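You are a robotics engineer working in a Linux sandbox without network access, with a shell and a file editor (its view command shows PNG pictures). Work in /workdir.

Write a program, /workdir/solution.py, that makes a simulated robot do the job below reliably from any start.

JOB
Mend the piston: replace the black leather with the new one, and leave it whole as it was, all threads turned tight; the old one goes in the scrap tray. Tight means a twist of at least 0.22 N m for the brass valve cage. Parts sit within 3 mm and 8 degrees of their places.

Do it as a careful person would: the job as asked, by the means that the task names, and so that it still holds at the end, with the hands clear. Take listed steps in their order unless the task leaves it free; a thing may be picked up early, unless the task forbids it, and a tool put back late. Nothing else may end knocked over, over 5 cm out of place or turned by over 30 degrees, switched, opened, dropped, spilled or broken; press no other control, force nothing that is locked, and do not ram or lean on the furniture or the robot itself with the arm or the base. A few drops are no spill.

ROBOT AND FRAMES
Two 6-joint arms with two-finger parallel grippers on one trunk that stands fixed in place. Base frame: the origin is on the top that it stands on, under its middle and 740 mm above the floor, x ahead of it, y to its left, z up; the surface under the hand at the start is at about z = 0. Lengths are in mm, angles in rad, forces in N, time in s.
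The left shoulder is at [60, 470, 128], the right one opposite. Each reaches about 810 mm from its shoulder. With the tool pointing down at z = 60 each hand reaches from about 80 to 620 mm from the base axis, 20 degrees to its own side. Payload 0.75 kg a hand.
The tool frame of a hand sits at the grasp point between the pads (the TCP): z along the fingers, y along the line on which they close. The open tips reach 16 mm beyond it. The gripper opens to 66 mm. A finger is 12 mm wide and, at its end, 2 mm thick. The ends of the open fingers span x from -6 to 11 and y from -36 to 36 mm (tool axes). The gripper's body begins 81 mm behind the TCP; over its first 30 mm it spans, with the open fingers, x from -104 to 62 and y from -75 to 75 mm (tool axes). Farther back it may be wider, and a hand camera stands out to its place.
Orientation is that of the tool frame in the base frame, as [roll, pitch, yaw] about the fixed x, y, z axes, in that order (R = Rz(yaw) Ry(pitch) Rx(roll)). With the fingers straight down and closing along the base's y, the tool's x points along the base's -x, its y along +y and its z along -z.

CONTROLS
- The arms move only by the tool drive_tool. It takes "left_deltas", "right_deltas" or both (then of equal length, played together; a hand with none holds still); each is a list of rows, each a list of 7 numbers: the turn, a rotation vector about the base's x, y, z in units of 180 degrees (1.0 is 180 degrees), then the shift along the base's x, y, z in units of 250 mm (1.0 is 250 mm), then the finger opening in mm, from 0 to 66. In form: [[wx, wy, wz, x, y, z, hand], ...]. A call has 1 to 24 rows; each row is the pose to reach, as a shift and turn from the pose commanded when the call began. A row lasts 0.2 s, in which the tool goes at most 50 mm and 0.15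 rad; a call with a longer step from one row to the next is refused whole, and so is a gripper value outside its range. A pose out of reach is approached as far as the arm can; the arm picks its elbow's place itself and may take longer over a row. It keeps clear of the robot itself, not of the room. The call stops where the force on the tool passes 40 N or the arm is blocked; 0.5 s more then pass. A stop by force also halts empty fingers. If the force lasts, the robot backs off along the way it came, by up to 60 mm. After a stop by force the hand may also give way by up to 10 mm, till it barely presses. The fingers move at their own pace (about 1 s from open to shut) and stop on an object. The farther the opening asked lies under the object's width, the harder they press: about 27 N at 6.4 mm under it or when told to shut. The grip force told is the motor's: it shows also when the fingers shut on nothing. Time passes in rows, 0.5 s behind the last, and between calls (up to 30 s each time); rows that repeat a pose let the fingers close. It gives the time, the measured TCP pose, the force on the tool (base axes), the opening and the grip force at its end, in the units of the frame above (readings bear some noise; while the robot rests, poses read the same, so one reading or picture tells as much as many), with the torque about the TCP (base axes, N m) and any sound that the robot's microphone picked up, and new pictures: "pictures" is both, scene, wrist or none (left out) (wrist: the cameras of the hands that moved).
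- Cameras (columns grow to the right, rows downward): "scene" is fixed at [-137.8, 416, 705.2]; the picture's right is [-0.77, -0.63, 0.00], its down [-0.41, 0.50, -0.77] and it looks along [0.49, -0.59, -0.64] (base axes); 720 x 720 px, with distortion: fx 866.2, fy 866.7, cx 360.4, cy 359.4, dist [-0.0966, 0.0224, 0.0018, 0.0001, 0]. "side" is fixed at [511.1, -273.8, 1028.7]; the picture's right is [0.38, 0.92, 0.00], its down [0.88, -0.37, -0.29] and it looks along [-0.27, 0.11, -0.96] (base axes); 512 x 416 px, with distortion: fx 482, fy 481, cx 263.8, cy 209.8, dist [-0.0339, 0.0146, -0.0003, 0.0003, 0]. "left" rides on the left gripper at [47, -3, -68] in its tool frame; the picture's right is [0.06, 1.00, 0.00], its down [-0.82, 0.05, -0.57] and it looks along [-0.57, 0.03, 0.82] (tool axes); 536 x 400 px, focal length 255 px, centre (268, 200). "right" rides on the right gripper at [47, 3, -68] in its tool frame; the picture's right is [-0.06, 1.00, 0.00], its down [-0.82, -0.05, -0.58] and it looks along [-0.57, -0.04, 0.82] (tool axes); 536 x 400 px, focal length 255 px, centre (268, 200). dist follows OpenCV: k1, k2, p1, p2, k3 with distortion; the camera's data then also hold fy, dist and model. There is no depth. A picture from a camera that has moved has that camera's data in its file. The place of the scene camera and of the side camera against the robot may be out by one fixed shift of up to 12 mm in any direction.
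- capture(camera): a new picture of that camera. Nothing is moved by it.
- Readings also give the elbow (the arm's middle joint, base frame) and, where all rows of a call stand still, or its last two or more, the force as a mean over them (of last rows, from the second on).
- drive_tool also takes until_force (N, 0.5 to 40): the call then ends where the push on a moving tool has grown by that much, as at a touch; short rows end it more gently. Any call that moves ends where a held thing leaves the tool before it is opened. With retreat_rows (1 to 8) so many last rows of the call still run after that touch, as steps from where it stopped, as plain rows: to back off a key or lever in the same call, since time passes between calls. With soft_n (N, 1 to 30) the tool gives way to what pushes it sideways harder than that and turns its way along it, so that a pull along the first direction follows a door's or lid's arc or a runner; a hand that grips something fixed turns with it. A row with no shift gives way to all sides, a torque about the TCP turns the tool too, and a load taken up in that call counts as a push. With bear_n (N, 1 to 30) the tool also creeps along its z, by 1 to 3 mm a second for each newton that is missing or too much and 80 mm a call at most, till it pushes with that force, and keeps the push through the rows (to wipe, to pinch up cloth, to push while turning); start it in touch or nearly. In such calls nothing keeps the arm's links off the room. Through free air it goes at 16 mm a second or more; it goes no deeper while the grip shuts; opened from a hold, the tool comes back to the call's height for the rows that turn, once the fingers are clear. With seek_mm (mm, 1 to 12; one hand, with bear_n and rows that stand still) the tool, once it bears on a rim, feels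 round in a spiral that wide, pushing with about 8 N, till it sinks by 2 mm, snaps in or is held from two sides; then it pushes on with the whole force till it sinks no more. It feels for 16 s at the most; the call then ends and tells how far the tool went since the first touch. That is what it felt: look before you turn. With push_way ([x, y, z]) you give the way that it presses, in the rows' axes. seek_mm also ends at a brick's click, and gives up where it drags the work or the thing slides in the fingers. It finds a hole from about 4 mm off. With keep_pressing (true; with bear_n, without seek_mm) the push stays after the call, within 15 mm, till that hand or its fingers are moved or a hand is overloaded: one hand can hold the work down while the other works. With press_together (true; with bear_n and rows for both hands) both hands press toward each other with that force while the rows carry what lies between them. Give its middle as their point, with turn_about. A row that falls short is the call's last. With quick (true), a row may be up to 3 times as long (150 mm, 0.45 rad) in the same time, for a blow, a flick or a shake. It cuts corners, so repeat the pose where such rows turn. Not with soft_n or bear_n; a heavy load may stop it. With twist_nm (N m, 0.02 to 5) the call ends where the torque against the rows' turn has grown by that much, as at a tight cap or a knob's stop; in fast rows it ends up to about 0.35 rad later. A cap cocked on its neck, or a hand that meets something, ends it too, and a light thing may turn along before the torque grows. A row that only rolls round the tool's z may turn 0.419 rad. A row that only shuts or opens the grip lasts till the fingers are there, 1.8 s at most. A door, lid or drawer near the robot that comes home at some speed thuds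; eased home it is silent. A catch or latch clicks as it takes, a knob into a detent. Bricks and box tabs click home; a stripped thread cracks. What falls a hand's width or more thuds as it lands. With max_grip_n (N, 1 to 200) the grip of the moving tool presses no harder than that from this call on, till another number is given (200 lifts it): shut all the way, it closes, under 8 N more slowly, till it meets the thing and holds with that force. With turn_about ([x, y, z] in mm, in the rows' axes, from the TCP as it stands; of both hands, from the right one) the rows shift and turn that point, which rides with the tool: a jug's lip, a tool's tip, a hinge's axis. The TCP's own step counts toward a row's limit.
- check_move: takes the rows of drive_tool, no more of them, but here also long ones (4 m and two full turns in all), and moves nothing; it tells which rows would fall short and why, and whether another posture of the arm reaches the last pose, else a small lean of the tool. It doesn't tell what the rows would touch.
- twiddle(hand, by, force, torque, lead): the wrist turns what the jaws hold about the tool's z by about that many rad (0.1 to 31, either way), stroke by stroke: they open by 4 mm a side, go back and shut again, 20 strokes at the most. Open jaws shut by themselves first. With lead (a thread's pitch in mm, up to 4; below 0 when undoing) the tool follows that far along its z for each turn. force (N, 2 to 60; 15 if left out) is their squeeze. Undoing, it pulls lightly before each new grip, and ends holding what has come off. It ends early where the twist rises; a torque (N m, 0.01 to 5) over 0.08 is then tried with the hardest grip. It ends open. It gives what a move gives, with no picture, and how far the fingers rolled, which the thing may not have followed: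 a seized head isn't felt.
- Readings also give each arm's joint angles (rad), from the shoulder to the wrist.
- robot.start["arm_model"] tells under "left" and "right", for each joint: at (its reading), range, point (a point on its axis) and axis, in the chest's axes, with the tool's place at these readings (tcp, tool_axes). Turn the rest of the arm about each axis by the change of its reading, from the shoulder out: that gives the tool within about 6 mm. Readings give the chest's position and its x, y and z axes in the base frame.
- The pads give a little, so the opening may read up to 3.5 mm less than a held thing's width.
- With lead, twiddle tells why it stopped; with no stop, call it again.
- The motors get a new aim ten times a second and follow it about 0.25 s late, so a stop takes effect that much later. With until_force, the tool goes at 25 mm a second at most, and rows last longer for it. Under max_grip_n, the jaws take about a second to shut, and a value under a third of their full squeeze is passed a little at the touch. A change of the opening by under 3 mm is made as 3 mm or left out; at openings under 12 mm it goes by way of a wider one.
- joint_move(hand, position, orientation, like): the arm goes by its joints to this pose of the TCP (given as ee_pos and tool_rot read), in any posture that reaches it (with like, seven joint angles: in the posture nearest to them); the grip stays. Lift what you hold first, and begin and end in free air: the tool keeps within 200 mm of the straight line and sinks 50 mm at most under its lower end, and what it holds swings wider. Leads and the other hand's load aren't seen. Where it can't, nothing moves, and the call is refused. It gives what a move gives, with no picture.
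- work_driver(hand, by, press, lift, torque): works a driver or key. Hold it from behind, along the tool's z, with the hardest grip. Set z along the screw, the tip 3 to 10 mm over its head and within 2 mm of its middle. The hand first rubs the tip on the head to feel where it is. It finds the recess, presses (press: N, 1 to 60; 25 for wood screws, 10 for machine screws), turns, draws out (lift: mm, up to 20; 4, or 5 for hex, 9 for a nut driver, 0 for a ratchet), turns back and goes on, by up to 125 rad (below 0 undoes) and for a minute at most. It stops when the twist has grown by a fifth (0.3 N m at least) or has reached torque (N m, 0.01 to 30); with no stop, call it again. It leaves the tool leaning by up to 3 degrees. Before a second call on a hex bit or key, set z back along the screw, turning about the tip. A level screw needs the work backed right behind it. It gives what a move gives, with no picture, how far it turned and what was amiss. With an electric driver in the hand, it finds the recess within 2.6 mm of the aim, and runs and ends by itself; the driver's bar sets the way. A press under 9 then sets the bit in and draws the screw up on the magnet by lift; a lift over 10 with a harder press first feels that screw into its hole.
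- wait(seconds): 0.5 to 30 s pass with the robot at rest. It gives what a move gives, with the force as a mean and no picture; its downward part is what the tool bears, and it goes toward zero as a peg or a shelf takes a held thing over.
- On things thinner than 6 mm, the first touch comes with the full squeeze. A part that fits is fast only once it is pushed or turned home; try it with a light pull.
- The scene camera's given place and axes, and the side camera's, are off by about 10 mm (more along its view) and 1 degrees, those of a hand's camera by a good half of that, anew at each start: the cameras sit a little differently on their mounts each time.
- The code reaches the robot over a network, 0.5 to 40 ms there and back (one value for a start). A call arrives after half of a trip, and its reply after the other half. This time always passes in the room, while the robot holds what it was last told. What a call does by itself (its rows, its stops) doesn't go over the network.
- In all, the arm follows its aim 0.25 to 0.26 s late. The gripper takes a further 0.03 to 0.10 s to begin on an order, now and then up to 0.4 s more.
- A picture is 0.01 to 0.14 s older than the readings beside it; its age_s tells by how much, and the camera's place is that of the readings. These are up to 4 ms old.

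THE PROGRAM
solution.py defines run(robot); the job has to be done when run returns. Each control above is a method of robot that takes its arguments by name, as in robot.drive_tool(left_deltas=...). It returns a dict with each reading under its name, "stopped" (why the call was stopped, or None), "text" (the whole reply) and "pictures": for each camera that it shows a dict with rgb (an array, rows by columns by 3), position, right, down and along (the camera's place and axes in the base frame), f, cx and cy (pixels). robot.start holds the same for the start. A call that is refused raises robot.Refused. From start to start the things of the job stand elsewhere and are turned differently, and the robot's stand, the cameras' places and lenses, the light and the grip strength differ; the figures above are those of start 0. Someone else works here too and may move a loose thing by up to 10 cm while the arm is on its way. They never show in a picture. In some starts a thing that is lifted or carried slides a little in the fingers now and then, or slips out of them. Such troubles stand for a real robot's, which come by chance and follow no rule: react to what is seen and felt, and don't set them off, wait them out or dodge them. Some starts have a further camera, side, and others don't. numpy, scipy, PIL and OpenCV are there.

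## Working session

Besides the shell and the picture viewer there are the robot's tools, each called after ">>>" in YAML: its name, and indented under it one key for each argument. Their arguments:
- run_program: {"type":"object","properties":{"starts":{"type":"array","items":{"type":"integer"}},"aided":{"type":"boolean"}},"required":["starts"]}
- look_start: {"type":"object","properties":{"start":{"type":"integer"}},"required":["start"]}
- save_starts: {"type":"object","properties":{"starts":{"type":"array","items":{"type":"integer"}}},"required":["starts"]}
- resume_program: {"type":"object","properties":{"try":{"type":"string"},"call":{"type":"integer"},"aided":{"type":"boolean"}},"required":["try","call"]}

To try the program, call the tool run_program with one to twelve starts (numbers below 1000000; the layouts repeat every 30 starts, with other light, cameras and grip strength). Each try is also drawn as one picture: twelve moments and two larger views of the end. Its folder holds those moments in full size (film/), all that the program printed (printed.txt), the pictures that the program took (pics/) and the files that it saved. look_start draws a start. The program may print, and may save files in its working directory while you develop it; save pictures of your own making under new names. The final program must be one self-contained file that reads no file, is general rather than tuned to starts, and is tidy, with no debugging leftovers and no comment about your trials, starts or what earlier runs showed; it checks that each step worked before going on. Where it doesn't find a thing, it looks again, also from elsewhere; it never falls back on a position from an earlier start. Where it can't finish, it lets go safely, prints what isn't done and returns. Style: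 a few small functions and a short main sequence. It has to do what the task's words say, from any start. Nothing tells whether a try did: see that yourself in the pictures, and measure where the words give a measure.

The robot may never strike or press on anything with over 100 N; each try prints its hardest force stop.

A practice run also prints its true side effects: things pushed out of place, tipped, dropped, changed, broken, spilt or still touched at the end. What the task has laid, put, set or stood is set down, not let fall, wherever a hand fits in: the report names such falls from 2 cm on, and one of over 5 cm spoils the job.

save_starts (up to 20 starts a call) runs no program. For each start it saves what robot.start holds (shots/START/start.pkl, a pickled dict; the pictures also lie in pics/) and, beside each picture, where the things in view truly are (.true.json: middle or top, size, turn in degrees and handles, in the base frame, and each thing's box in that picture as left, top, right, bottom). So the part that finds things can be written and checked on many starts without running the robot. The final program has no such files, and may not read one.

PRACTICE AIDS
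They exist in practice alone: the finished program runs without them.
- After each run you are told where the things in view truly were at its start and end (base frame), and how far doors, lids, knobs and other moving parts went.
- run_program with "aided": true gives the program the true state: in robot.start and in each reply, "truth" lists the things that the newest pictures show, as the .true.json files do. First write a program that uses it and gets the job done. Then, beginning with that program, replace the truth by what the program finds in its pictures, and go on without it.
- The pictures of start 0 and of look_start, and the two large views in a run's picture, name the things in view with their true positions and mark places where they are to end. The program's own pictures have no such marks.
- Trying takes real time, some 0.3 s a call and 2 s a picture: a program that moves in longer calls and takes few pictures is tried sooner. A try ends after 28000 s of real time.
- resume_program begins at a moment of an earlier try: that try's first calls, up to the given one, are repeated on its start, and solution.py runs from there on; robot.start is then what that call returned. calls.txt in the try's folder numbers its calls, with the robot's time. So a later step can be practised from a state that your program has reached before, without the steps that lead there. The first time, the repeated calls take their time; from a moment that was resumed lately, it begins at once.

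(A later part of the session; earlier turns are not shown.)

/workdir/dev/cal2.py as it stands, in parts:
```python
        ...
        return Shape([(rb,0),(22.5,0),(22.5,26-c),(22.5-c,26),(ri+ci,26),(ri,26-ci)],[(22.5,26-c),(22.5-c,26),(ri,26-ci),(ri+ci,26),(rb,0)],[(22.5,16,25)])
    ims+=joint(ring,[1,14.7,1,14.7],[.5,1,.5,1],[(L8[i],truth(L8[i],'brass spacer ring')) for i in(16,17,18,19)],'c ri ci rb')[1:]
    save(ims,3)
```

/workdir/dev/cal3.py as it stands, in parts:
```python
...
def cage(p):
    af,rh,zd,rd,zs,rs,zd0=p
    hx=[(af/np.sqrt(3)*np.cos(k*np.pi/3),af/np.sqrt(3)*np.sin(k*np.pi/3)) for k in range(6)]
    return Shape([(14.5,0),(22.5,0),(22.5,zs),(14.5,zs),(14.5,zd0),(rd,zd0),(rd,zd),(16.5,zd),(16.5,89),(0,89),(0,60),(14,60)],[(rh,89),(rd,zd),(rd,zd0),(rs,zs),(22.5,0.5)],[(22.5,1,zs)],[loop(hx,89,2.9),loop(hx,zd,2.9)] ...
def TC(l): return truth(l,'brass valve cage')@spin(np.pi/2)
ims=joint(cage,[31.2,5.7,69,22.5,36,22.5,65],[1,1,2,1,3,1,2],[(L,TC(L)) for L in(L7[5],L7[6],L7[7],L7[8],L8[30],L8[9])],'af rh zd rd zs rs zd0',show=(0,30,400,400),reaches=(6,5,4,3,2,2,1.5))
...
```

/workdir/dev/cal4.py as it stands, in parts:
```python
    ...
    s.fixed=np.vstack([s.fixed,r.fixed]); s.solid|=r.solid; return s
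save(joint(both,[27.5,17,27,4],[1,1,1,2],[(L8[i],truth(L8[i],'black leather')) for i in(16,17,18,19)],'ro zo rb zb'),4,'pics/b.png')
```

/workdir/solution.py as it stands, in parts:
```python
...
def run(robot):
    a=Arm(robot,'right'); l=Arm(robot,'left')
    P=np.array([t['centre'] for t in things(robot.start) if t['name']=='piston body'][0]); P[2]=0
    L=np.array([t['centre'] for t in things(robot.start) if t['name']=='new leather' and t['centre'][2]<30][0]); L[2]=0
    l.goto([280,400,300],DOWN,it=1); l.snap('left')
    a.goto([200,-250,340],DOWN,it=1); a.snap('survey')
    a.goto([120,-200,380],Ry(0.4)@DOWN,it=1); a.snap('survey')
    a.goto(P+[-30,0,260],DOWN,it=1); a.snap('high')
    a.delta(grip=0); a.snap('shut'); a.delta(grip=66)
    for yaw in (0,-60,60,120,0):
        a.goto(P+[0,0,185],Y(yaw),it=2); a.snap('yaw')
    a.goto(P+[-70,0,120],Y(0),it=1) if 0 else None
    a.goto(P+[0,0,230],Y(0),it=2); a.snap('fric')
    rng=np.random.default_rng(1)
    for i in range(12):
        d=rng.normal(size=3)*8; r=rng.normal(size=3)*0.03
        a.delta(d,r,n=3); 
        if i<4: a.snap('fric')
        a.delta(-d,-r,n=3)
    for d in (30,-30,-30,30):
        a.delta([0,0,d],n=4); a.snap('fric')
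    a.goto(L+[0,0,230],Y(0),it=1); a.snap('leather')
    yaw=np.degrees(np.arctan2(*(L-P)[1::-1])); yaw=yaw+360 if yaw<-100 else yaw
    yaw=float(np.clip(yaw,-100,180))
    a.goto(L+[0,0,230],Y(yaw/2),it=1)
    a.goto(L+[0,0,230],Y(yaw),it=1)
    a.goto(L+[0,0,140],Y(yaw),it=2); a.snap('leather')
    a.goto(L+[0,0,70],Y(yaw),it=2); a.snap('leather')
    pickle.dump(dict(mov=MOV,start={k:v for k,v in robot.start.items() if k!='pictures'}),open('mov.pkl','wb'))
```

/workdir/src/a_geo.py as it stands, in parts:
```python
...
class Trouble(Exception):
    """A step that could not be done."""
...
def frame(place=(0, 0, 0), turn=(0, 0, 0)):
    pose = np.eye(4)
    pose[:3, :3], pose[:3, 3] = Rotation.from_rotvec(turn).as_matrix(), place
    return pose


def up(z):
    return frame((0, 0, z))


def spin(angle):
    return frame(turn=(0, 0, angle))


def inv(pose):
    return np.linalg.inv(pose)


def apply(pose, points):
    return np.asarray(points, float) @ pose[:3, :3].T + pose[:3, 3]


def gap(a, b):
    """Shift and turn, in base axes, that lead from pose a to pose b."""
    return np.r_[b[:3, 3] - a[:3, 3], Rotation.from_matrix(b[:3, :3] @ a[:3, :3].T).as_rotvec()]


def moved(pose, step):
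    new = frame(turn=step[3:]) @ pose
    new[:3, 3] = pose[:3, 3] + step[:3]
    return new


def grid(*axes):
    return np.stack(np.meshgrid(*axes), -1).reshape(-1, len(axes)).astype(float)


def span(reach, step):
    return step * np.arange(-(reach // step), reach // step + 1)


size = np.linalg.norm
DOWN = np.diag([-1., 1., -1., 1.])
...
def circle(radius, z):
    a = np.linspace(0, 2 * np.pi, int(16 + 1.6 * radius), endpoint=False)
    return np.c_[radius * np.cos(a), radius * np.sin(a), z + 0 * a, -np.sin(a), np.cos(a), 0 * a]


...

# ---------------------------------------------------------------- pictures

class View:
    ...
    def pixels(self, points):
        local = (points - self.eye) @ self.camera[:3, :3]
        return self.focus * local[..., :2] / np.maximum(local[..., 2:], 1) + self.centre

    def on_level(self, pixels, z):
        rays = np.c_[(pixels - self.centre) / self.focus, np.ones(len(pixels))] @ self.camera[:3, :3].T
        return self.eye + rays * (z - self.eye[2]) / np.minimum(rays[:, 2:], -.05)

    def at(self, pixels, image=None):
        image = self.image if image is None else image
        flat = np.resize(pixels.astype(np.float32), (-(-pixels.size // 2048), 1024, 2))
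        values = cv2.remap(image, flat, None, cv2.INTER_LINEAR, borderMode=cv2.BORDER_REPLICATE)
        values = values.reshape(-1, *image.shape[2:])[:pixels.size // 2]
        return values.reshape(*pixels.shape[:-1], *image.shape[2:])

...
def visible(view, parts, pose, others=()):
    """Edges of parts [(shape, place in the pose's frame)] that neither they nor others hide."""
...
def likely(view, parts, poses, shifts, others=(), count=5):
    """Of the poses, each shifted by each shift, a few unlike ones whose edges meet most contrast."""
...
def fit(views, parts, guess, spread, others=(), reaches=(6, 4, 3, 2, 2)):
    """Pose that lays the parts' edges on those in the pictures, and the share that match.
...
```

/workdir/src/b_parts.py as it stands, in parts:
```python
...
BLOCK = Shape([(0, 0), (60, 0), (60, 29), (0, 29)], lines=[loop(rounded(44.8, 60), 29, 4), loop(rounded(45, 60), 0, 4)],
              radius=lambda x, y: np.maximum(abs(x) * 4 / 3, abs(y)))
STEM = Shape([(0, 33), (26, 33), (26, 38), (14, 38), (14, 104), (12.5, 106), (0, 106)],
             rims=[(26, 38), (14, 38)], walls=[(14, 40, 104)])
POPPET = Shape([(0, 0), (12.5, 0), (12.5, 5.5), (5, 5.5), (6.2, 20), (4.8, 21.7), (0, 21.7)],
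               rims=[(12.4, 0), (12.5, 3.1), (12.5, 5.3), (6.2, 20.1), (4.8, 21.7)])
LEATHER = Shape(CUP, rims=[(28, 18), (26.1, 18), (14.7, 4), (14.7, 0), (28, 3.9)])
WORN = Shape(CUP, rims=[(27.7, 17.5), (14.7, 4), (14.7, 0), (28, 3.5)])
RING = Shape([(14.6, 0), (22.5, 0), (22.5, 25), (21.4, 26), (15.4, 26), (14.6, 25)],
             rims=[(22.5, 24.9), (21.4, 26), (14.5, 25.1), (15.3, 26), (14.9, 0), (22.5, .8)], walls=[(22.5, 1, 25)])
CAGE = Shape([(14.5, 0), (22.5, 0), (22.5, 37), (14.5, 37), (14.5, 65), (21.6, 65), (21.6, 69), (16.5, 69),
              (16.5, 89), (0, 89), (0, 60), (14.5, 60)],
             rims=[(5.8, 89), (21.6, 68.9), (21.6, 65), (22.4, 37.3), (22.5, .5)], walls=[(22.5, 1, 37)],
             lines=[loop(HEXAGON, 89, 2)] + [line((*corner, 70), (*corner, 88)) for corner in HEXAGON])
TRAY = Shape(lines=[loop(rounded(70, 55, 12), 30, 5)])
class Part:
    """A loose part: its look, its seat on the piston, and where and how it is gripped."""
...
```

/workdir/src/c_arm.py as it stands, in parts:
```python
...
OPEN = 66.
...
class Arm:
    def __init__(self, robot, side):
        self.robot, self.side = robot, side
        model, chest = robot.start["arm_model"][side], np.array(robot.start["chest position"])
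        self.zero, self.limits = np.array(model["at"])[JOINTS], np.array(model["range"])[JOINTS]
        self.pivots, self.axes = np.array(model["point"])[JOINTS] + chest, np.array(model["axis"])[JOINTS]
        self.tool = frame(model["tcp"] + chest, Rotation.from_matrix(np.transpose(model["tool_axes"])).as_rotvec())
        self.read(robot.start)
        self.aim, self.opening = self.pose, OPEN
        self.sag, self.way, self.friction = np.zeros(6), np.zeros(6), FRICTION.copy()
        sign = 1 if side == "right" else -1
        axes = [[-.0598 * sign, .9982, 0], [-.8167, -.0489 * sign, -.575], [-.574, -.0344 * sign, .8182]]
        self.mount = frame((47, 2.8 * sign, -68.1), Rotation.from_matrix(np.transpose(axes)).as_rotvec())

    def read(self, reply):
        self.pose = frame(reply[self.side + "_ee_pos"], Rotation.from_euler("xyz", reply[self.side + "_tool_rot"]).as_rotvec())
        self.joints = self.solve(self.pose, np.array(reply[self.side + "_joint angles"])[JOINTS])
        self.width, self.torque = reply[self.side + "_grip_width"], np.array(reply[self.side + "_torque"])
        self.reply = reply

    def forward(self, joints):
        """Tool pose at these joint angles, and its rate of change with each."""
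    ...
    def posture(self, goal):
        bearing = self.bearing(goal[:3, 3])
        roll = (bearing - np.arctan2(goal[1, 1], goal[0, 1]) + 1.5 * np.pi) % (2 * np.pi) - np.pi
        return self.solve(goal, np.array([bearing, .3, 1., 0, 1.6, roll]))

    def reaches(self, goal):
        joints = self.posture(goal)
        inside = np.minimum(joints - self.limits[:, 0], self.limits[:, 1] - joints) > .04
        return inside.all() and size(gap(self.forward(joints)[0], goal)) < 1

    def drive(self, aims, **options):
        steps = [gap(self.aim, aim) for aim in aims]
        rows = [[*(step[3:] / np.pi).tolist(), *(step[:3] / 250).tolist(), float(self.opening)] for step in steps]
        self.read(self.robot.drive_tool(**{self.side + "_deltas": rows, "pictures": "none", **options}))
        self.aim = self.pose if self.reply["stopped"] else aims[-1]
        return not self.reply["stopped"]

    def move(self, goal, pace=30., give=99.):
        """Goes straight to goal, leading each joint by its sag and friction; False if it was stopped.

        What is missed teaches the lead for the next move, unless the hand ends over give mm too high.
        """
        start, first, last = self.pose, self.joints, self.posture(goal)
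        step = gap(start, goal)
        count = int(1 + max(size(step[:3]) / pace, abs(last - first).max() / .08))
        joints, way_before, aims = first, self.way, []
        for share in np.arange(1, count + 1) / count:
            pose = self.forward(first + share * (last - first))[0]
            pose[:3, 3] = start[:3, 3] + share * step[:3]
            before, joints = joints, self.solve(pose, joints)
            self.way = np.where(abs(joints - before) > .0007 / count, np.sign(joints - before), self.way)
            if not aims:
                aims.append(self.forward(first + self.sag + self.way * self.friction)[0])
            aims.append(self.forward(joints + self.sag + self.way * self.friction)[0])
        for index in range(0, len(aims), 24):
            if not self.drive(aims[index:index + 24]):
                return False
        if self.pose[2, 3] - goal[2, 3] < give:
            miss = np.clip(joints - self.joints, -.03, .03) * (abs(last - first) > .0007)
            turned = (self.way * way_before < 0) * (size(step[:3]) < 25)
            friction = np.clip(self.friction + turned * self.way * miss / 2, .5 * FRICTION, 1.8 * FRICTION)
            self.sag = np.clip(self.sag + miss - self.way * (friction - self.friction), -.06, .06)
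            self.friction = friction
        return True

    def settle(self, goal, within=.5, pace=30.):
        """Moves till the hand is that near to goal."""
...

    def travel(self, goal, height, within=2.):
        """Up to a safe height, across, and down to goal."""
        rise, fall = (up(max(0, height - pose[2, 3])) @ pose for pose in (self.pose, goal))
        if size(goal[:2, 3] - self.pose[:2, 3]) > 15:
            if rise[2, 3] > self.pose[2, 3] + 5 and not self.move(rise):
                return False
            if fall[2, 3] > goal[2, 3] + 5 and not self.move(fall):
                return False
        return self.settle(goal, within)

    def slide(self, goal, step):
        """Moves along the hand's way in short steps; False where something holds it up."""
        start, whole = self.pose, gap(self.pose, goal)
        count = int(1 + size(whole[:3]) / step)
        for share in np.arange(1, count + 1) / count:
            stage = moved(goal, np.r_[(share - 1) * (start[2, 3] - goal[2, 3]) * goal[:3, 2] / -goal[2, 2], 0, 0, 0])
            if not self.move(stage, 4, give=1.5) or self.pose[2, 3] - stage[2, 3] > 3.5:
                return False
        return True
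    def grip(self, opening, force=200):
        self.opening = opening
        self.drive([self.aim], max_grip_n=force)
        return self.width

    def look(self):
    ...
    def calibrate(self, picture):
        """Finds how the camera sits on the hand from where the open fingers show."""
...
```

```bash
cd /workdir; cat > src/d_job.py <<'E'


# ---------------------------------------------------------------- the job

HERE = np.eye(4)
GOOD = .45
PITCH = 2.
POPPET_SEAT, STEM_TOP = 106., 128.
ROBOT = [(0, 0, 60, 999), (60, -470, 120, 999), (60, 470, 120, 999)]


def level(pose):
    """The same place and axis, without any turn about that axis."""
    axis = np.cross([0, 0, 1], pose[:3, 2])
    return frame(pose[:3, 3], axis * np.arccos(np.clip(pose[2, 2], -1, 1)) / (size(axis) + 1e-12))


def heading_of(pose):
    return np.arctan2(-pose[0, 1], pose[1, 1])


def in_hand(part):
    """Where a part is meant to sit in the tool frame."""
    return inv(frame((0 if part.shape is CAGE else 2, 0, part.grip)) @ DOWN)


def hand_for(pose, heading, held, lift=0.):
    """Tool pose that brings a part, held so, lift mm above pose."""
    return level(pose) @ spin(heading) @ up(lift) @ inv(held)


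def tones(view):
    """Warmth and brightness of each pixel."""
    logs = np.log(view.image + 10)
    return np.dstack([logs[..., 0] - logs[..., 2], logs.mean(axis=2)])


def mask(view, table, colour):
    warmth, light = np.moveaxis(tones(view) - table, 2, 0)
    found = {"warm": warmth > .3, "black": (light < -.4) & (warmth < .15), "white": (light > .25) & (warmth < 0)}
    return found[colour] * view.free


def room(places, headings, grip, obstacles):
    """Least distance between the hand, gripping at that height, and obstacles (x, y, radius, height)."""
    offsets = obstacles[:, :2] - places[:, None]
    cos, sin = np.cos(headings)[:, None], np.sin(headings)[:, None]
    x, y = cos * offsets[..., 0] + sin * offsets[..., 1], cos * offsets[..., 1] - sin * offsets[..., 0]
    least = np.hypot(x, y) - 35
    for back, front, side, above in [(-15, 15, 45, -18), (-25, 35, 78, 15), (-85, 0, 35, 40), (-70, 110, 80, 72)]:
        distance = np.hypot(np.maximum(0, np.maximum(back - x, x - front)), np.maximum(0, abs(y) - side))
        least = np.where(obstacles[:, 3] > grip + above, np.minimum(least, distance), least)
    return (least - obstacles[:, 2]).min(axis=1)


class Job:
    def __init__(self, robot):
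        self.robot, self.right, self.left = robot, Arm(robot, "right"), Arm(robot, "left")
        self.worn = Part("black leather", WORN, "black", seat=38, height=18, grip=21, width=56)
        self.new = Part("new leather", LEATHER, "warm", seat=38, height=18, grip=21, width=56)
        self.ring = Part("spacer ring", RING, "warm", seat=42, height=26, grip=33, width=45)
        self.upper = Part("upper leather", LEATHER, "warm", seat=68, height=18, grip=21, width=56)
        self.cage = Part("valve cage", CAGE, "warm", seat=72, height=89, grip=90, width=31.4)
        self.parts = [self.worn, self.new, self.ring, self.upper, self.cage]
        self.stack = [self.worn, self.ring, self.upper, self.cage]
        self.piston = self.tray = None
        self.clutter, self.table = np.zeros((0, 4)), {}

    # ---- seeing

    def model(self, without=None):
        parts = [(BLOCK, HERE), (STEM, HERE)] + [(part.shape, up(part.seat)) for part in self.stack if part is not without]
        return parts if self.cage in self.stack else parts + [(POPPET, up(POPPET_SEAT))]

    def bodies(self, without=None):
        return [(shape, self.piston @ place) for shape, place in self.model(without)]

    def overview(self, arm, place, heading):
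        """A picture of the table from high above place."""
        arm.travel(frame((*place, 360), (0, 0, heading)) @ frame(turn=(0, .33, 0)) @ DOWN, 300, within=15)
        view = arm.look()
        self.table.setdefault(arm.side, np.median(tones(view)[:260, 130:410][view.free[:260, 130:410] > 0], axis=0))
        return view

    def floor(self, place):
        """The table's pose at a place, as the right arm reads it."""
        shoulder = frame(self.right.pivots[0])
        swing = spin(self.right.bearing(place) - self.right.bearing(self.piston[:3, 3]))
        plane = level(shoulder @ swing @ inv(shoulder) @ self.piston)
        offset = np.r_[place[:2] - plane[:2, 3], 0]
        return frame(offset - [0, 0, offset @ plane[:3, 2]]) @ plane

    def coloured(self, arm, view, colour, points, shifts):
        """The shifts that bring most of the points onto that colour."""
        share = view.at(view.pixels(points + shifts[:, None]), mask(view, self.table[arm.side], colour)).mean(axis=1)
        return shifts[share > .6]

    def survey(self):
        for arm in (self.left, self.right):
            if not arm.calibrate(self.robot.start["pictures"][arm.side]):
                raise Trouble("fingers")
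        self.find_tray()
        self.rest(self.left)
        self.new.pose = None
        for place, heading in [((130, -220), -.25), ((130, -180), .3), ((230, -200), 0), ((150, -330), 0), ((200, -60), .3)]:
            view = self.overview(self.right, place, heading)
            self.note_leaflet(view)
            if self.piston is None:
                self.spot_piston(view)
            if self.piston is not None and self.new.pose is None:
                self.new.pose = self.spot(self.right, view, self.new, self.floor(np.array([230., -200])), 330)
            if self.new.pose is not None and heading > 0:
                return
        raise Trouble("the piston or the new leather was not found")

    def note_leaflet(self, view):
        white = cv2.morphologyEx(mask(view, self.table["right"], "white"), cv2.MORPH_OPEN, np.ones((7, 7)))
        points = view.on_level(np.argwhere(white[::6, ::6])[:, ::-1] * 6., 0)
        cells = np.unique(np.round(points[:, :2] / 20) * 20, axis=0)
        cells = cells[size(cells, axis=1) < 750]
        self.clutter = np.vstack([self.clutter, np.c_[cells, np.tile([10, 120], (len(cells), 1))]])

    def spot_piston(self, view):
        middle = frame((280, -150, 0))
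        shifts = self.coloured(self.right, view, "warm", apply(middle, circle(38, 29)[::4, :3]), grid(span(260, 3), span(330, 3), [0]))
        poses = [middle @ spin(angle) for angle in np.arange(-12, 12) * np.pi / 24]
        if len(shifts):
            fits = [fit([view], self.model()[:-1], pose, (6, 8, .04, .1), [(CAGE, pose @ up(self.cage.seat))])
                    for pose in likely(view, [(BLOCK, HERE)], poses, shifts, count=8)]
            pose, match = max(fits, key=lambda result: result[1])
            if match > GOOD:
                self.piston = pose

    def spot(self, arm, view, part, near, reach):
        """Pose of a part that stands within reach of near, or None."""
        step = size(view.eye - near[:3, 3]) / 130
        shifts = grid(span(reach, step), span(reach, step), span(7, 3.5))
        radius = {CAGE: 11, RING: 18.5}.get(part.shape, 25)
        shifts = self.coloured(arm, view, part.colour, apply(near, circle(radius, part.height - 1)[::4, :3]), shifts)
        for x, y, radius, _ in self.obstacles(part):
            shifts = shifts[size(shifts[:, :2] + near[:2, 3] - [x, y], axis=1) > radius]
        if not len(shifts):
            return None
        turns = np.arange(6) * np.pi / 18 if part is self.cage else [0]
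        pose, match = search(view, [(part.shape, HERE)], [near @ spin(turn) for turn in turns], shifts, (5, 6, .02, .1))
        return pose if match > GOOD else None

    def find(self, arm, part):
        """Looks for a loose part, first from above its last place and then from all round."""
        last = part.pose[:3, 3]
        bearing = arm.bearing(last)
        for ahead, aside in [(0, 0), (-90, 90), (-90, -90), (70, 90), (70, -90)]:
            view = self.overview(arm, apply(frame(last) @ spin(bearing), (ahead, aside, 0))[:2], bearing)
            pose = self.spot(arm, view, part, self.floor(last) if arm is self.right else frame((*last[:2], 0)), 260)
            if pose is not None:
                return pose
        raise Trouble(f"the {part.name} was not found")

    def find_tray(self):
        places = [(300, 170), (420, 200), (330, 60), (280, 320)]
        for place in places:
            view = self.overview(self.left, place, self.left.bearing(np.array(place)) / 2)
            middle = frame((place[0] + 50, place[1], 0))
            poses = [middle @ spin(angle) for angle in np.arange(-12, 12) * np.pi / 24]
            pose, match = search(view, [(TRAY, HERE)], poses, grid(span(200, 4), span(220, 4), [0]), (6, 8, .03, .1))
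            if match > .6:
                self.tray = pose
                return
        raise Trouble("the scrap tray was not found")

    def see_piston(self, heading, height, reach=3):
        """Looks down on the piston with the empty hand and takes its pose anew."""
        self.right.travel(level(self.piston) @ spin(heading) @ up(height) @ DOWN, self.safe())
        view = self.right.look()
        shifts = grid(span(reach, 1), span(reach, 1), span(reach, 1.5))
        hidden = [(CAGE, self.piston @ up(self.cage.seat))] if self.cage in self.stack else []
        pose, match = search(view, self.model(self.cage), [self.piston], shifts, (2, 2, .01, .02), hidden, count=3)
        if match > GOOD:
            self.piston = pose
        return view, match

    def see_cage(self, view, near, turns):
        others = self.bodies(self.cage)[2:]
        shifts = grid(span(5, 1), span(5, 1), span(4, 1))
        return search(view, [(CAGE, HERE)], [near @ spin(turn) for turn in turns], shifts, (3, 3, .01, .1), others, count=4)

    def see_held(self, arm, part):
        """Pose of the held part in the tool frame."""
        view, meant = arm.look(), arm.pose @ in_hand(part)
        poses = [meant @ up(part.grip - 10) @ frame(turn=(0, tip, 0)) @ up(10 - part.grip) for tip in (0, -.1, .1)]
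        pose, match = search(view, [(part.shape, HERE)], poses, grid(span(5, 1), span(5, 1), span(7, 1)), (3, 4, .06, 1e-4))
        if match < GOOD or abs(arm.width - part.width) > 4:
            raise Trouble(f"the {part.name} is not in the hand")
        return inv(arm.pose) @ pose

    # ---- planning

    def safe(self, part=None):
        """Height of the TCP at which the hand, with this part, clears all things on the table."""
        return (175 if self.cage in self.stack else STEM_TOP) + 22 + (part.grip if part else 16)

    def obstacles(self, but=None):
        found = list(ROBOT) + [(*part.pose[:2, 3], 23 if part.width < 50 else 28, part.height)
                               for part in self.parts if part.pose is not None and part is not but]
        if self.piston is not None:
            found.append((*self.piston[:2, 3], 30, 165 if self.cage in self.stack else STEM_TOP))
            found += [(x, y, 20, 30) for x, y, _ in apply(self.piston, np.r_[grid([-30, 0, 30], span(45, 30), [0]), grid([-30, 30], [-45, 45], [0]), grid([0], [-66, 66], [0])])]
        if self.tray is not None:
            found += [(x, y, 30, 30) for x, y, _ in apply(self.tray, grid([-45, 0, 45], [-30, 30], [0]))]
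        return np.vstack([found, self.clutter])

    def best_grasp(self, arm, part, places, cost=0., turns=span(2.1, .175)):
        """Of the places, and the hand's turns there, the one with most room."""
        obstacles, options = self.obstacles(part), []
        bearings = np.array([arm.bearing(place) for place in places])
        for turn in turns:
            merit = np.minimum(room(places, bearings + turn, part.grip, obstacles), 40) - cost - 4 * abs(turn)
            options += zip(-merit, range(len(places)), bearings + turn)
        for _, index, heading in sorted(options)[:300]:
            if arm.reaches(hand_for(frame((*places[index], 0)), heading, in_hand(part))):
                return places[index], heading
        raise Trouble(f"no room for the {part.name}")

    def free_spot(self, part):
        places = grid(np.arange(40, 420, 12), np.arange(-380, 120, 12))
        right, left = (size(places - arm.pivots[0, :2], axis=1) for arm in (self.right, self.left))
        usable = (right > 230) & (right < 545) & ((left < 545) | (part is not self.worn))
        cost = .03 * size(places - self.piston[:2, 3], axis=1)
        others = np.array([other.pose[:2, 3] for other in self.parts if other.pose is not None] + [self.piston[:2, 3]])
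        cost += .4 * np.maximum(0, (150 if part is self.cage else 110) - size(places[:, None] - others, axis=2).min(axis=1))
        return self.best_grasp(self.right, part, places[usable], cost[usable])

    # ---- handling

    def rest(self, arm):
        arm.travel(frame((260, 400 if arm is self.left else -330, 300)) @ DOWN, 260, within=15)

    def close_on(self, arm, part):
        if abs(arm.grip(0, 200 if part is self.cage else 20) - part.width) > 4:
            arm.grip(OPEN)
            raise Trouble(f"the {part.name} was not gripped")

    def take_off(self, part):
        arm, heading = self.right, self.right.bearing(self.piston[:3, 3]) - .6
        self.see_piston(heading, 150)
        grasp = hand_for(self.piston, heading, in_hand(part), part.seat)
        arm.settle(grasp @ up(-25))
        arm.slide(grasp, 13)
        arm.settle(grasp)
        self.close_on(arm, part)
        self.stack.remove(part)
        self.draw_off(part, part.seat)

    def draw_off(self, part, start):
        grasp = self.right.pose
        for lift in np.linspace(0, STEM_TOP + 8 - start, 8)[1:]:
            self.right.move(grasp @ up(-lift), 6)

    def set_down(self, arm, part, pose, heading):
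        arm.travel(hand_for(pose, heading, in_hand(part), 25), self.safe(part))
        held = self.see_held(arm, part)
        arm.settle(hand_for(pose, heading, held, 12), 1.5)
        if arm.slide(hand_for(pose, heading, held, -16), 2.5):
            raise Trouble(f"the {part.name} met nothing to stand on")
        arm.move(arm.pose, give=-99)
        standing = arm.pose @ held
        arm.grip(OPEN)
        arm.move(arm.pose @ up(-35), 15)
        return standing

    def park(self, part):
        place, heading = self.free_spot(part)
        part.pose = self.set_down(self.right, part, self.floor(place), heading)

    def fetch(self, arm, part):
        for _ in range(5):
            place = part.pose[:2, 3]
            turns = span(2.1, .175)
            if part is self.cage:
                turns = (heading_of(part.pose) - arm.bearing(place) + np.pi / 6) % (np.pi / 3) - np.pi / 6 + span(2.1, np.pi / 3)
            _, heading = self.best_grasp(arm, part, place[None], turns=turns)
            arm.travel(hand_for(part.pose, heading, in_hand(part), 45), self.safe())
            pose = self.spot(arm, arm.look(), part, part.pose, 30)
            if pose is None:
                part.pose = self.find(arm, part)
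                continue
            part.pose, moved_by = pose, size(pose[:2, 3] - place)
            if part is self.cage:
                heading += (heading_of(pose) - heading + np.pi / 6) % (np.pi / 3) - np.pi / 6
            if moved_by < 10:
                grasp = hand_for(pose, heading, in_hand(part))
                arm.settle(grasp @ up(-24), .8)
                arm.slide(grasp, 9)
                arm.settle(grasp, .8)
                self.close_on(arm, part)
                arm.move(arm.pose @ up(-30), 10)
                part.pose = None
                return
        raise Trouble(f"the {part.name} could not be picked up")

    def thread_on(self, part, heading, seat):
        """Lowers the held part over the stem till it rests; gives the height at which it does."""
        arm = self.right
        arm.travel(hand_for(self.piston, heading, in_hand(part), STEM_TOP + 10), self.safe(part))
        held = self.see_held(arm, part)
        arm.settle(hand_for(self.piston, heading, held, STEM_TOP + 3))
        for height, step in [(115, 6), (99, 2.7), (seat + 4, 6), (seat - 6, 2.5)]:
            if not arm.slide(hand_for(self.piston, heading, held, height), step):
                break
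        arm.move(arm.pose, give=-99)
        return (inv(self.piston) @ arm.pose @ held)[2, 3]

    def put_on(self, part):
        arm, heading = self.right, self.right.bearing(self.piston[:3, 3]) - .6
        self.fetch(arm, part)
        height = self.thread_on(part, heading, part.seat)
        if height > part.seat + 3:
            raise Trouble(f"the {part.name} did not go home")
        arm.grip(OPEN)
        self.stack.append(part)
        arm.move(arm.pose @ up(-20), 8)
        self.see_piston(heading, 150)

    def grip_cage(self, height, sense):
        """Takes the cage by two flats, with the wrist wound back for half a turn; gives the cage's height."""
        arm = self.right
        heading = arm.bearing(self.piston[:3, 3]) - sense * np.pi / 2
        heading += (heading_of(arm.pose) - heading + np.pi / 6) % (np.pi / 3) - np.pi / 6
        arm.settle(hand_for(self.piston, heading, in_hand(self.cage), height + 3), 1.5)
        pose, match = self.see_cage(arm.look(), level(self.piston) @ up(height) @ spin(heading), span(.53, .13))
        if match < GOOD:
            raise Trouble("the valve cage is not seen on the piston")
        heading += (heading_of(pose) - heading + np.pi / 6) % (np.pi / 3) - np.pi / 6
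        height = (inv(self.piston) @ pose)[2, 3]
        arm.settle(hand_for(self.piston, heading, in_hand(self.cage), height), .7)
        self.close_on(arm, self.cage)
        return height

    def turn_cage(self, angle):
        for _ in range(2):
            self.right.move(self.right.pose @ up(-PITCH * angle / 4 / np.pi) @ spin(-angle / 2), give=-99)

    def unscrew(self):
        arm, heading = self.right, self.right.bearing(self.piston[:3, 3])
        self.see_piston(heading, 250, 9)
        self.see_piston(heading - np.pi / 2, 195)
        heights = [self.cage.seat]
        for _ in range(14):
            heights.append(self.grip_cage(heights[-1] + 1, 1))
            if len(heights) > 9 and heights[-1] - heights[-3] < .8:
                self.stack.remove(self.cage)
                return self.draw_off(self.cage, heights[-1])
            self.turn_cage(np.pi)
            arm.grip(52)
        raise Trouble("the valve cage does not come loose")

    def scrap(self):
        self.rest(self.right)
        self.find_tray()
        self.worn.pose = self.find(self.left, self.worn)
        self.fetch(self.left, self.worn)
        self.set_down(self.left, self.worn, self.tray @ up(4), self.left.bearing(self.tray[:3, 3]))
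        self.rest(self.left)
E
cat > dev/dbg.py <<'E'

# ---- debug
import pickle, time, sys, os
np.set_printoptions(precision=2, suppress=True, linewidth=220)
DBG=dict(n=0,moves=[],views=[])
os.makedirs('dbg',exist_ok=True)
def _who(d=2,n=3):
    out=[];f=sys._getframe(d)
    while f and len(out)<n:
        if not f.f_code.co_name.startswith(('<','w_')): out.append(f.f_code.co_name)
        f=f.f_back
    return '<'.join(out)
def _ps(T): return '%s tilt%s yaw %.1f'%(T[:3,3].round(1),np.degrees(T[:2,2]*np.sign(T[2,2])).round(1),np.degrees(np.arctan2(-T[0,1],T[1,1])))
def _draw(view,parts,pose,others,tag):
    DBG['n']+=1
    im=cv2.resize(np.clip(view.image,0,255).astype(np.uint8),None,fx=2,fy=2,interpolation=cv2.INTER_CUBIC)
    cs,_=cv2.findContours((view.free>0).astype(np.uint8),cv2.RETR_LIST,cv2.CHAIN_APPROX_SIMPLE); cv2.polylines(im,[c*2 for c in cs],True,(255,0,255),1)
    if pose is not None:
        for u in view.pixels(apply(pose,visible(view,parts,pose,others)[:,:3])): cv2.circle(im,tuple(np.round(((np.clip(u,-999,999)+.5)*2-.5)*16).astype(int)),16,(0,255,255),-1,cv2.LINE_AA,4)
    cv2.putText(im,'%d %s'%(DBG['n'],tag),(5,790),0,.9,(255,255,0),2); cv2.imwrite('dbg/%03d.jpg'%DBG['n'],im[...,::-1],[1,88])
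_search=search
def w_search(view,parts,poses,shifts,spread,others=(),count=5):
    t=time.process_time(); pose,m=_search(view,parts,poses,shifts,spread,others,count)
    _draw(view,parts,pose,others,'%s %.2f'%(_who(),m)); print('  [%d]'%DBG['n'],_who(),'m=%.2f'%m,_ps(pose) if pose is not None else None,'%.1fs'%(time.process_time()-t)); return pose,m
search=w_search
_move=Arm.move
def w_move(s,goal,*a,**k):
    p0=s.pose; ok=_move(s,goal,*a,**k); g=gap(goal,s.pose)
    DBG['moves'].append(dict(who=_who(),t=s.reply['time_s'],side=s.side,start=p0,goal=goal,pose=s.pose,F=s.reply[s.side+'_contact_force'],T=s.torque,sag=s.sag.copy(),fr=s.friction.copy(),way=s.way.copy(),w=s.width,stop=s.reply['stopped'],truth=s.reply.get('truth')))
    if not ok: print('  STOP',_who(),s.reply['stopped'],_ps(s.pose))
    return ok
Arm.move=w_move
_look=Arm.look
def w_look(s):
    v=_look(s); DBG['views'].append(dict(who=_who(),n=DBG['n']+1,rgb=s.reply['pictures'][s.side]['rgb'],f=v.focus,camera=v.camera,free=v.free>0,pose=s.pose,width=s.width,side=s.side,truth=s.reply.get('truth'))); return v
Arm.look=w_look
CALLS=[0]
_drive=Arm.drive
def w_drive(s,*a,**k):
    CALLS[0]+=1; r=_drive(s,*a,**k)
    t=s.reply['text']
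    if 'sound' in t or 'thud' in t or 'crack' in t: print('  SOUND',[l for l in t.split('\n') if 'sound' in l or 'thud' in l or 'crack' in l],_who(2,4))
    return r
Arm.drive=w_drive
def _wrap(name):
    f=getattr(Job,name)
    def w_(s,*a,**k):
        if name in LOUD: print('%s %s call %d t=%.0f'%(name,' '.join(x.name for x in a if isinstance(x,Part)),CALLS[0],max(s.right.reply['time_s'],s.left.reply['time_s'])))
        try: r=f(s,*a,**k)
        except Trouble as e:
            if not getattr(e,'told',0): print('  TROUBLE in',name,e); e.told=1
            raise
        if name in TELL: print('  ->',name,_ps(r) if getattr(r,'shape',0)==(4,4) else r)
        return r
    setattr(Job,name,w_)
LOUD='survey unscrew take_off park put_on fetch scrap screw_on tighten'.split(); TELL='free_spot thread_on grip_cage set_down see_held'.split()
for _n in LOUD+TELL:
    if hasattr(Job,_n): _wrap(_n)
def dump():
    for v in DBG['views']: v['rgb']=cv2.imencode('.png',v['rgb'])[1]; v['free']=np.packbits(v['free'])
    pickle.dump(DBG,open('dbg.pkl','wb'))
E
cat > dev/x1.py <<'E'
def run(robot):
    job=Job(robot)
    try:
        job.survey(); print(_ps(job.piston),_ps(job.new.pose),_ps(job.tray),len(job.clutter),job.table)
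        job.unscrew(); job.park(job.cage)
        for part in (job.upper,job.ring,job.worn): job.take_off(part); job.park(part)
        job.see_piston(job.right.bearing(job.piston[:3,3])-.6,150)
        for part in (job.new,job.ring,job.upper): job.put_on(part)
        a=job.right
        job.fetch(a,job.cage); h=job.thread_on(job.cage,a.bearing(job.piston[:3,3]),80); job.stack.append(job.cage); a.grip(52)
        print('cage on, call',CALLS[0])
        for i in range(12):
            h=job.grip_cage(h-1,-1)
            if h<73.2: break
            job.turn_cage(-np.pi); print(a.torque); a.grip(52)
    except Trouble as e: print('trouble',e)
    finally: dump()
E
cat > mk.sh <<'E'
#!/bin/bash
cd /workdir; cat src/a_geo.py src/b_parts.py src/c_arm.py src/d_job.py "$@" > solution.py; python3 -m py_compile solution.py
E
chmod +x mk.sh; ./mk.sh dev/dbg.py dev/x1.py
```

```text
(no output)
```

>>> run_program:
  starts: [0]
  aided: true

```text
start 0: the program crashed; ended at 6 s after 3 calls; force stops 0; side effects: none; picture: runs/010_start0/film.png
truly, at the start (base frame, mm): piston body middle [295.0, -120.0, 61.0], turned -90.0 degrees; new leather middle [154.0, -170.0, 9.0], turned 58.0 degrees; brass spacer ring middle [295.0, -120.0, 55.0], turned -90.0 degrees; new leather middle [295.0, -120.0, 77.0], turned -90.0 degrees; brass poppet middle [295.0, -120.0, 109.0], turned -90.0 degrees; brass valve cage middle [295.0, -120.0, 116.0], turned -90.0 degrees; black leather middle [295.0, -120.0, 47.0], turned -90.0 degrees; scrap tray top [352.0, 121.0, 4.0], turned -7.0 degrees; scrap tray middle [352.0, 121.0, 15.0], turned -97.0 degrees; piston leaflet middle [536.0, -428.0, 133.0], turned -95.0 degrees
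truly, at the end (base frame, mm): piston body middle [295.0, -120.0, 61.0], turned -90.0 degrees; new leather middle [154.0, -170.0, 9.0], turned 58.0 degrees; brass spacer ring middle [295.0, -120.0, 55.0], turned -90.0 degrees; new leather middle [295.0, -120.0, 77.0], turned -90.0 degrees; brass poppet middle [295.0, -120.0, 109.0], turned -90.0 degrees; brass valve cage middle [295.0, -120.0, 116.0], turned -90.0 degrees; black leather middle [295.0, -120.0, 47.0], turned -90.0 degrees; scrap tray top [352.0, 121.0, 4.0], turned -7.0 degrees; scrap tray middle [352.0, 121.0, 15.0], turned -97.0 degrees; piston leaflet middle [536.0, -428.0, 133.0], turned -95.0 degrees
survey  call 0 t=0
  [1] calibrate<survey<run m=0.93 [ 3.6 -3.5  4.6] tilt[0.1 0. ] yaw 0.4 0.9s
  [2] calibrate<survey<run m=0.98 [-3.4  3.3 -0.6] tilt[-0.2  0.7] yaw 0.4 0.9s
Traceback (most recent call last):
  File "solution.py", line 862, in run
    job.survey(); print(_ps(job.piston),_ps(job.new.pose),_ps(job.tray),len(job.clutter),job.table)
    ~~~~~~~~~~^^
  File "solution.py", line 846, in w_
    try: r=f(s,*a,**k)
           ~^^^^^^^^^^
  File "solution.py", line 536, in survey
    self.find_tray()
    ~~~~~~~~~~~~~~^^
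  File "solution.py", line 596, in find_tray
    view = self.overview(self.left, place, self.left.bearing(np.array(place)) / 2)
  File "solution.py", line 514, in overview
    arm.travel(frame((*place, 360), (0, 0, heading)) @ frame(turn=(0, .33, 0)) @ DOWN, 300, within=15)
    ~~~~~~~~~~^^^^^^^^^^^^^^^^^^^^^^^^^^^^^^^^^^^^^^^^^^^^^^^^^^^^^^^^^^^^^^^^^^^^^^^^^^^^^^^^^^^^^^^^
  File "solution.py", line 396, in travel
    return self.settle(goal, within)
           ~~~~~~~~~~~^^^^^^^^^^^^^^
  File "solution.py", line 381, in settle
    if not self.move(goal, pace):
           ~~~~~~~~~^^^^^^^^^^^^
  File "solution.py", line 825, in w_move
    p0=s.pose; ok=_move(s,goal,*a,**k); g=gap(goal,s.pose)
                  ~~~~~^^^^^^^^^^^^^^^
  File "solution.py", line 368, in move
    if not self.drive(aims[index:index + 24]):
           ~~~~~~~~~~^^^^^^^^^^^^^^^^^^^^^^^^
  File "solution.py", line 837, in w_drive
    CALLS[0]+=1; r=_drive(s,*a,**k)
                   ~~~~~~^^^^^^^^^^
  File "solution.py", line 346, in drive
    self.read(self.robot.drive_tool(**{self.side + "_deltas": rows, "pictures": "none", **options}))
              ~~~~~~~~~~~~~~~~~~~~~^^^^^^^^^^^^^^^^^^^^^^^^^^^^^^^^^^^^^^^^^^^^^^^^^^^^^^^^^^^^^^^^
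Refused: row 1 steps farther than a row can; nothing moved
```

```bash
cd /workdir; cat > dev/t2.py <<'E'
import pickle,time
exec(open('src/a_geo.py').read()+open('src/b_parts.py').read()+open('src/c_arm.py').read())
np.set_printoptions(precision=2,suppress=True,linewidth=200)
class R: pass
r=R(); r.start=pickle.load(open(f'shots/0/start.pkl','rb')); a=Arm(r,'right')
D=pickle.load(open('runs/010_start0/dbg.pkl','rb'))
for m in D['moves']: print(gap(m['goal'],m['pose']))
for rad in (200,250,300,350,400,450,500,550,580,600):
    print(rad,end=': ')
    for z,p in ((20,0),(60,0),(170,0),(250,0),(300,0),(300,.2),(300,.33),(360,0),(360,.2),(360,.33)):
        g=frame((60+rad,-470,z))@frame(turn=(0,p,0))@DOWN; q=a.posture(g); print('%s%5.2f/%4.2f'%(' ' if a.reaches(g) else '*',q[2],q[4]),end=' ')
    print()
E
python3 dev/t2.py
```

```text
[ -5.9    9.7  -13.6    0.01   0.01   0.  ]
[-15.1  -92.3  -51.5   -0.05  -0.25   0.35]
200:   2.59/0.78   2.52/0.97   2.25/1.41   1.99/1.68   1.80/1.84   1.72/2.00   1.67/2.09   1.53/2.03 * 1.45/2.20 * 1.41/2.30 
250:   2.43/0.79   2.37/0.95   2.11/1.37   1.86/1.64   1.67/1.80   1.57/1.98   1.51/2.09   1.40/2.01 * 1.30/2.19 * 1.24/2.30 
300:   2.25/0.83   2.19/0.97   1.96/1.36   1.71/1.62   1.52/1.79   1.39/1.99   1.32/2.12   1.24/2.01 * 1.09/2.22 * 1.00/2.35 
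350:   2.06/0.88   2.01/1.01   1.78/1.37   1.53/1.64   1.33/1.81   1.17/2.04 * 1.06/2.18   1.01/2.05 * 0.80/2.30 * 0.64/2.47 
400:   1.85/0.96   1.80/1.08   1.58/1.42   1.32/1.68   1.09/1.87   0.86/2.14 * 0.68/2.32   0.67/2.15 *-0.02/2.65 *-0.06/2.77 
450:   1.62/1.05   1.57/1.16   1.33/1.49   1.04/1.77   0.74/1.99 *-0.10/2.57 * 0.46/2.38 * 0.43/2.22 * 0.43/2.37 * 0.43/2.47 
500:   1.35/1.17   1.29/1.28   1.02/1.61   0.58/1.95 * 0.40/2.11 * 0.40/2.27 * 0.40/2.36 * 0.40/2.18 * 0.40/2.33 * 0.40/2.41 
550:   1.00/1.33   0.93/1.44   0.45/1.86 * 0.40/2.00 * 0.40/2.06 * 0.40/2.21 * 0.40/2.30 * 0.40/2.13 * 0.40/2.26 * 0.40/2.34 
580:   0.69/1.48   0.58/1.60 * 0.46/1.84 * 0.40/1.97 * 0.40/2.03 * 0.40/2.18 * 0.40/2.26 * 0.40/2.09 * 0.40/2.23 * 0.40/2.30 
600: * 0.50/1.57 * 0.12/1.82 * 0.43/1.84 * 0.40/1.96 * 0.40/2.02 * 0.40/2.16 * 0.40/2.24 * 0.40/2.07 * 0.40/2.20 * 0.40/2.27 
```

```bash
cd /workdir; python3 - <<'E'
s=open('src/c_arm.py').read()
s=s.replace('''    def drive(self, aims, **options):
        steps = [gap(self.aim, aim) for aim in aims]
''','''    def eased(self, goal):
        """The goal, with the fingers leaning outward as far as the arm needs to reach it."""
        across = spin(self.bearing(goal[:3, 3]))[:3, 1]
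        for lean in np.arange(0, .9, .05):
            pose = moved(goal, np.r_[0, 0, 0, -lean * across])
            if self.reaches(pose):
                return pose
        raise Trouble("a place is out of reach")

    def drive(self, aims, **options):
        steps = [gap(self.aim, aim) for aim in aims]
''')
s=s.replace('''            if not aims:
                aims.append(self.forward(first + self.sag + self.way * self.friction)[0])
''','''            if not aims:
                slack = gap(self.aim, self.forward(first + self.sag + self.way * self.friction)[0])
                rows = int(1 + max(size(slack[:3]) / 40, size(slack[3:]) / .12))
                aims = [moved(self.aim, slack * row / rows) for row in range(1, rows + 1)]
''')
s=s.replace('''        start, first, last = self.pose, self.joints, self.posture(goal)
''','''        self.goal, start, first, last = goal, self.pose, self.joints, self.posture(goal)
''')
s=s.replace("self.aim, self.opening = self.pose, OPEN","self.aim, self.goal, self.opening = self.pose, self.pose, OPEN")
a=s.index('    def travel'); b=s.index('    def grip')
s=s[:a]+'''    def travel(self, goal, height, within=2.):
        """Up to a safe height, across, and down to goal."""
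        if size(goal[:2, 3] - self.pose[:2, 3]) > 15 or size(gap(self.pose, goal)[3:]) > .3:
            for pose in (self.pose, goal):
                if pose[2, 3] < height - 5 and not self.move(self.eased(up(height - pose[2, 3]) @ pose)):
                    return False
        return self.settle(self.eased(goal), within)

    def slide(self, goal, step):
        """Goes on from the last goal to this one in short steps; False where something holds the hand up."""
        back = gap(goal, self.goal)
        for share in np.linspace(1, 0, int(2 + size(back[:3]) / step))[1:]:
            stage = moved(goal, share * back)
            if not self.move(stage, 4, give=1.5) or self.pose[2, 3] - stage[2, 3] > 3.5:
                return False
        return True

'''+s[b:]
s=s.replace("> .04\n","> [.04, .04, .45, .04, .06, .04]\n")
open('src/c_arm.py','w').write(s)
s=open('src/d_job.py').read()
s=s.replace('''    def overview(self, arm, place, heading):
        """A picture of the table from high above place."""
        arm.travel(frame((*place, 360), (0, 0, heading)) @ frame(turn=(0, .33, 0)) @ DOWN, 300, within=15)
''','''    def overview(self, arm, bearing, radius):
        """A picture of the table from high up, that way and that far from the shoulder."""
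        arm.travel(frame((*arm.pivots[0, :2], 335), (0, 0, bearing)) @ frame((radius, 0, 0), (0, .2, 0)) @ DOWN, 260, 15)
''')
s=s.replace('''        for place, heading in [((130, -220), -.25), ((130, -180), .3), ((230, -200), 0), ((150, -330), 0), ((200, -60), .3)]:
            view = self.overview(self.right, place, heading)
''','''        for count, place in enumerate([(.5, 250), (1., 260), (.75, 350), (1.25, 340), (.1, 250), (1.5, 250)]):
            view = self.overview(self.right, *place)
''').replace("and heading > 0:","and count >= 2:")
s=s.replace('''        bearing = arm.bearing(last)
        for ahead, aside in [(0, 0), (-90, 90), (-90, -90), (70, 90), (70, -90)]:
            view = self.overview(arm, apply(frame(last) @ spin(bearing), (ahead, aside, 0))[:2], bearing)
''','''        radius = size(last[:2] - arm.pivots[0, :2])
        for aside, back in [(0, 100), (.3, 170), (-.3, 170), (.3, 30), (-.3, 30)]:
            view = self.overview(arm, arm.bearing(last) + aside, np.clip(radius - back, 200, 400))
''')
s=s.replace('''        places = [(300, 170), (420, 200), (330, 60), (280, 320)]
        for place in places:
            view = self.overview(self.left, place, self.left.bearing(np.array(place)) / 2)
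            middle = frame((place[0] + 50, place[1], 0))
''','''        for place in [(-.8, 340), (-.5, 340), (-1.05, 340), (-.65, 390), (-.8, 240), (-.2, 300)]:
            view = self.overview(self.left, *place)
            middle = frame((*apply(spin(place[0]), (place[1] + 120, 0, 0))[:2] + self.left.pivots[0, :2], 0))
''')
s=s.replace("arm.settle(hand_for(pose, heading, held, 12), 1.5)\n        if arm.slide(hand_for(pose, heading, held, -16), 2.5):","above = arm.eased(hand_for(pose, heading, held, 14))\n        arm.settle(above, 1.5)\n        if arm.slide(frame(-30 * pose[:3, 2]) @ above, 2.5):")
s=s.replace("(right < 545) & ((left < 545)","(right < (480 if part is self.cage else 530)) & ((left < 530)")
open('src/d_job.py','w').write(s)
E
./mk.sh dev/dbg.py dev/x1.py
```

```text
(no output)
```

>>> run_program:
  starts: [0]
  aided: true

```text
start 0: the program ran to its end; ended at 586 s after 370 calls; force stops 0; side effects: none; picture: runs/011_start0/film.png
truly, at the start (base frame, mm): piston body middle [295.0, -120.0, 61.0], turned -90.0 degrees; new leather middle [154.0, -170.0, 9.0], turned 58.0 degrees; brass spacer ring middle [295.0, -120.0, 55.0], turned -90.0 degrees; new leather middle [295.0, -120.0, 77.0], turned -90.0 degrees; brass poppet middle [295.0, -120.0, 109.0], turned -90.0 degrees; brass valve cage middle [295.0, -120.0, 116.0], turned -90.0 degrees; black leather middle [295.0, -120.0, 47.0], turned -90.0 degrees; scrap tray top [352.0, 121.0, 4.0], turned -7.0 degrees; scrap tray middle [352.0, 121.0, 15.0], turned -97.0 degrees; piston leaflet middle [536.0, -428.0, 133.0], turned -95.0 degrees
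truly, at the end (base frame, mm): piston body middle [295.0, -121.0, 61.0], turned -90.0 degrees; new leather middle [147.0, -164.0, 9.0], turned 60.0 degrees; brass spacer ring middle [413.0, -80.0, 13.0], turned -2.0 degrees; new leather middle [317.0, -379.0, 9.0], turned -39.0 degrees; brass poppet middle [295.0, -121.0, 109.0], turned -89.0 degrees; brass valve cage middle [234.0, -227.0, 22.0], turned 73.0 degrees; black leather middle [281.0, -5.0, 9.0], turned -41.0 degrees; scrap tray top [352.0, 121.0, 4.0], turned -7.0 degrees; scrap tray middle [352.0, 121.0, 15.0], turned -97.0 degrees
0.4s
  -> grip_cage 80.03040209996641
  [16] see_cage<grip_cage<unscrew m=0.80 [ 295.6 -121.7   80.2] tilt[0.2 0.6] yaw -10.2 0.3s
  -> grip_cage 79.90380441904674
  STOP turn_cage<unscrew<run stopped in row 21 (right hand): the held thing left the tool; the commanded pose is now the measured one [ 302.1 -126.4  171.7] tilt[0.7 0.6] yaw 74.2
  [17] see_cage<grip_cage<unscrew m=0.79 [ 295.7 -121.8   80.4] tilt[0.1 0.5] yaw -9.8 0.4s
  -> grip_cage 80.03440334605604
park valve cage call 180 t=353
  -> free_spot (array([ 340., -272.]), np.float64(0.265434005028114))
  [18] see_held<set_down<park m=0.85 [ 340.2 -273.8   28.7] tilt[0.2 1.9] yaw 15.1 0.2s
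  -> see_held [ 0.6 -0.9 88.2] tilt[ 0.6 -0.7] yaw -0.0
  -> set_down [ 341.5 -271.7   -0.1] tilt[-0.8  0.8] yaw 15.5
take_off upper leather call 199 t=375
  [19] see_piston<take_off<run m=0.78 [ 295.9 -122.1    0.9] tilt[-0.3  0.5] yaw -1.6 0.4s
park upper leather call 227 t=406
  -> free_spot (array([ 316., -380.]), np.float64(1.2128405836525364))
  [20] see_held<set_down<park m=0.84 [ 317.9 -377.2   27.6] tilt[-0.1 -0.1] yaw 69.5 0.2s
  -> see_held [-1.2 -0.2 18.9] tilt[-0.8 -0.1] yaw 0.0
  -> set_down [ 318.2 -378.5   -2.4] tilt[-0.4  0.3] yaw 69.9
take_off spacer ring call 249 t=434
  [21] see_piston<take_off<run m=0.76 [ 295.5 -121.8    1.2] tilt[-0.3  0.3] yaw -1.6 0.3s
park spacer ring call 278 t=470
  -> free_spot (array([412., -80.]), np.float64(1.88658017018009))
  [22] see_held<set_down<park m=0.87 [411.4 -80.4  23.5] tilt[-0.6  0.5] yaw 107.8 0.2s
  -> see_held [ 2.  -0.1 35. ] tilt[ 0.1 -0.4] yaw 0.0
  -> set_down [412.2 -80.   -0.3] tilt[-0.5  0.3] yaw 108.4
take_off black leather call 297 t=496
  [23] see_piston<take_off<run m=0.78 [ 295.7 -121.9    1. ] tilt[-0.4  0.1] yaw -1.6 0.2s
park black leather call 326 t=533
  -> free_spot (array([280.,  -8.]), np.float64(1.1264695624137084))
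  [24] see_held<set_down<park m=0.71 [279.   -7.1  23.5] tilt[-0.4  0.6] yaw 64.6 0.1s
  -> see_held [ 1.3 -0.1 22. ] tilt[ 0.7 -0.6] yaw -0.0
  -> set_down [282.4  -4.    7.6] tilt[-0.8 -1.1] yaw 64.5
  [25] see_piston<run<_run_code m=0.68 [ 295.8 -122.     0.7] tilt[-0.3  0.4] yaw -1.4 0.1s
put_on new leather call 347 t=559
fetch new leather call 347 t=559
  [26] spot<fetch<put_on m=0.87 [ 148.  -163.7    1.2] tilt[-0.2  0.4] yaw -0.1 0.1s
  [27] spot<fetch<put_on m=0.86 [ 147.6 -163.9    1.4] tilt[-0.2  0.4] yaw -0.1 0.1s
  TROUBLE in fetch the new leather was not gripped
trouble the new leather was not gripped
```

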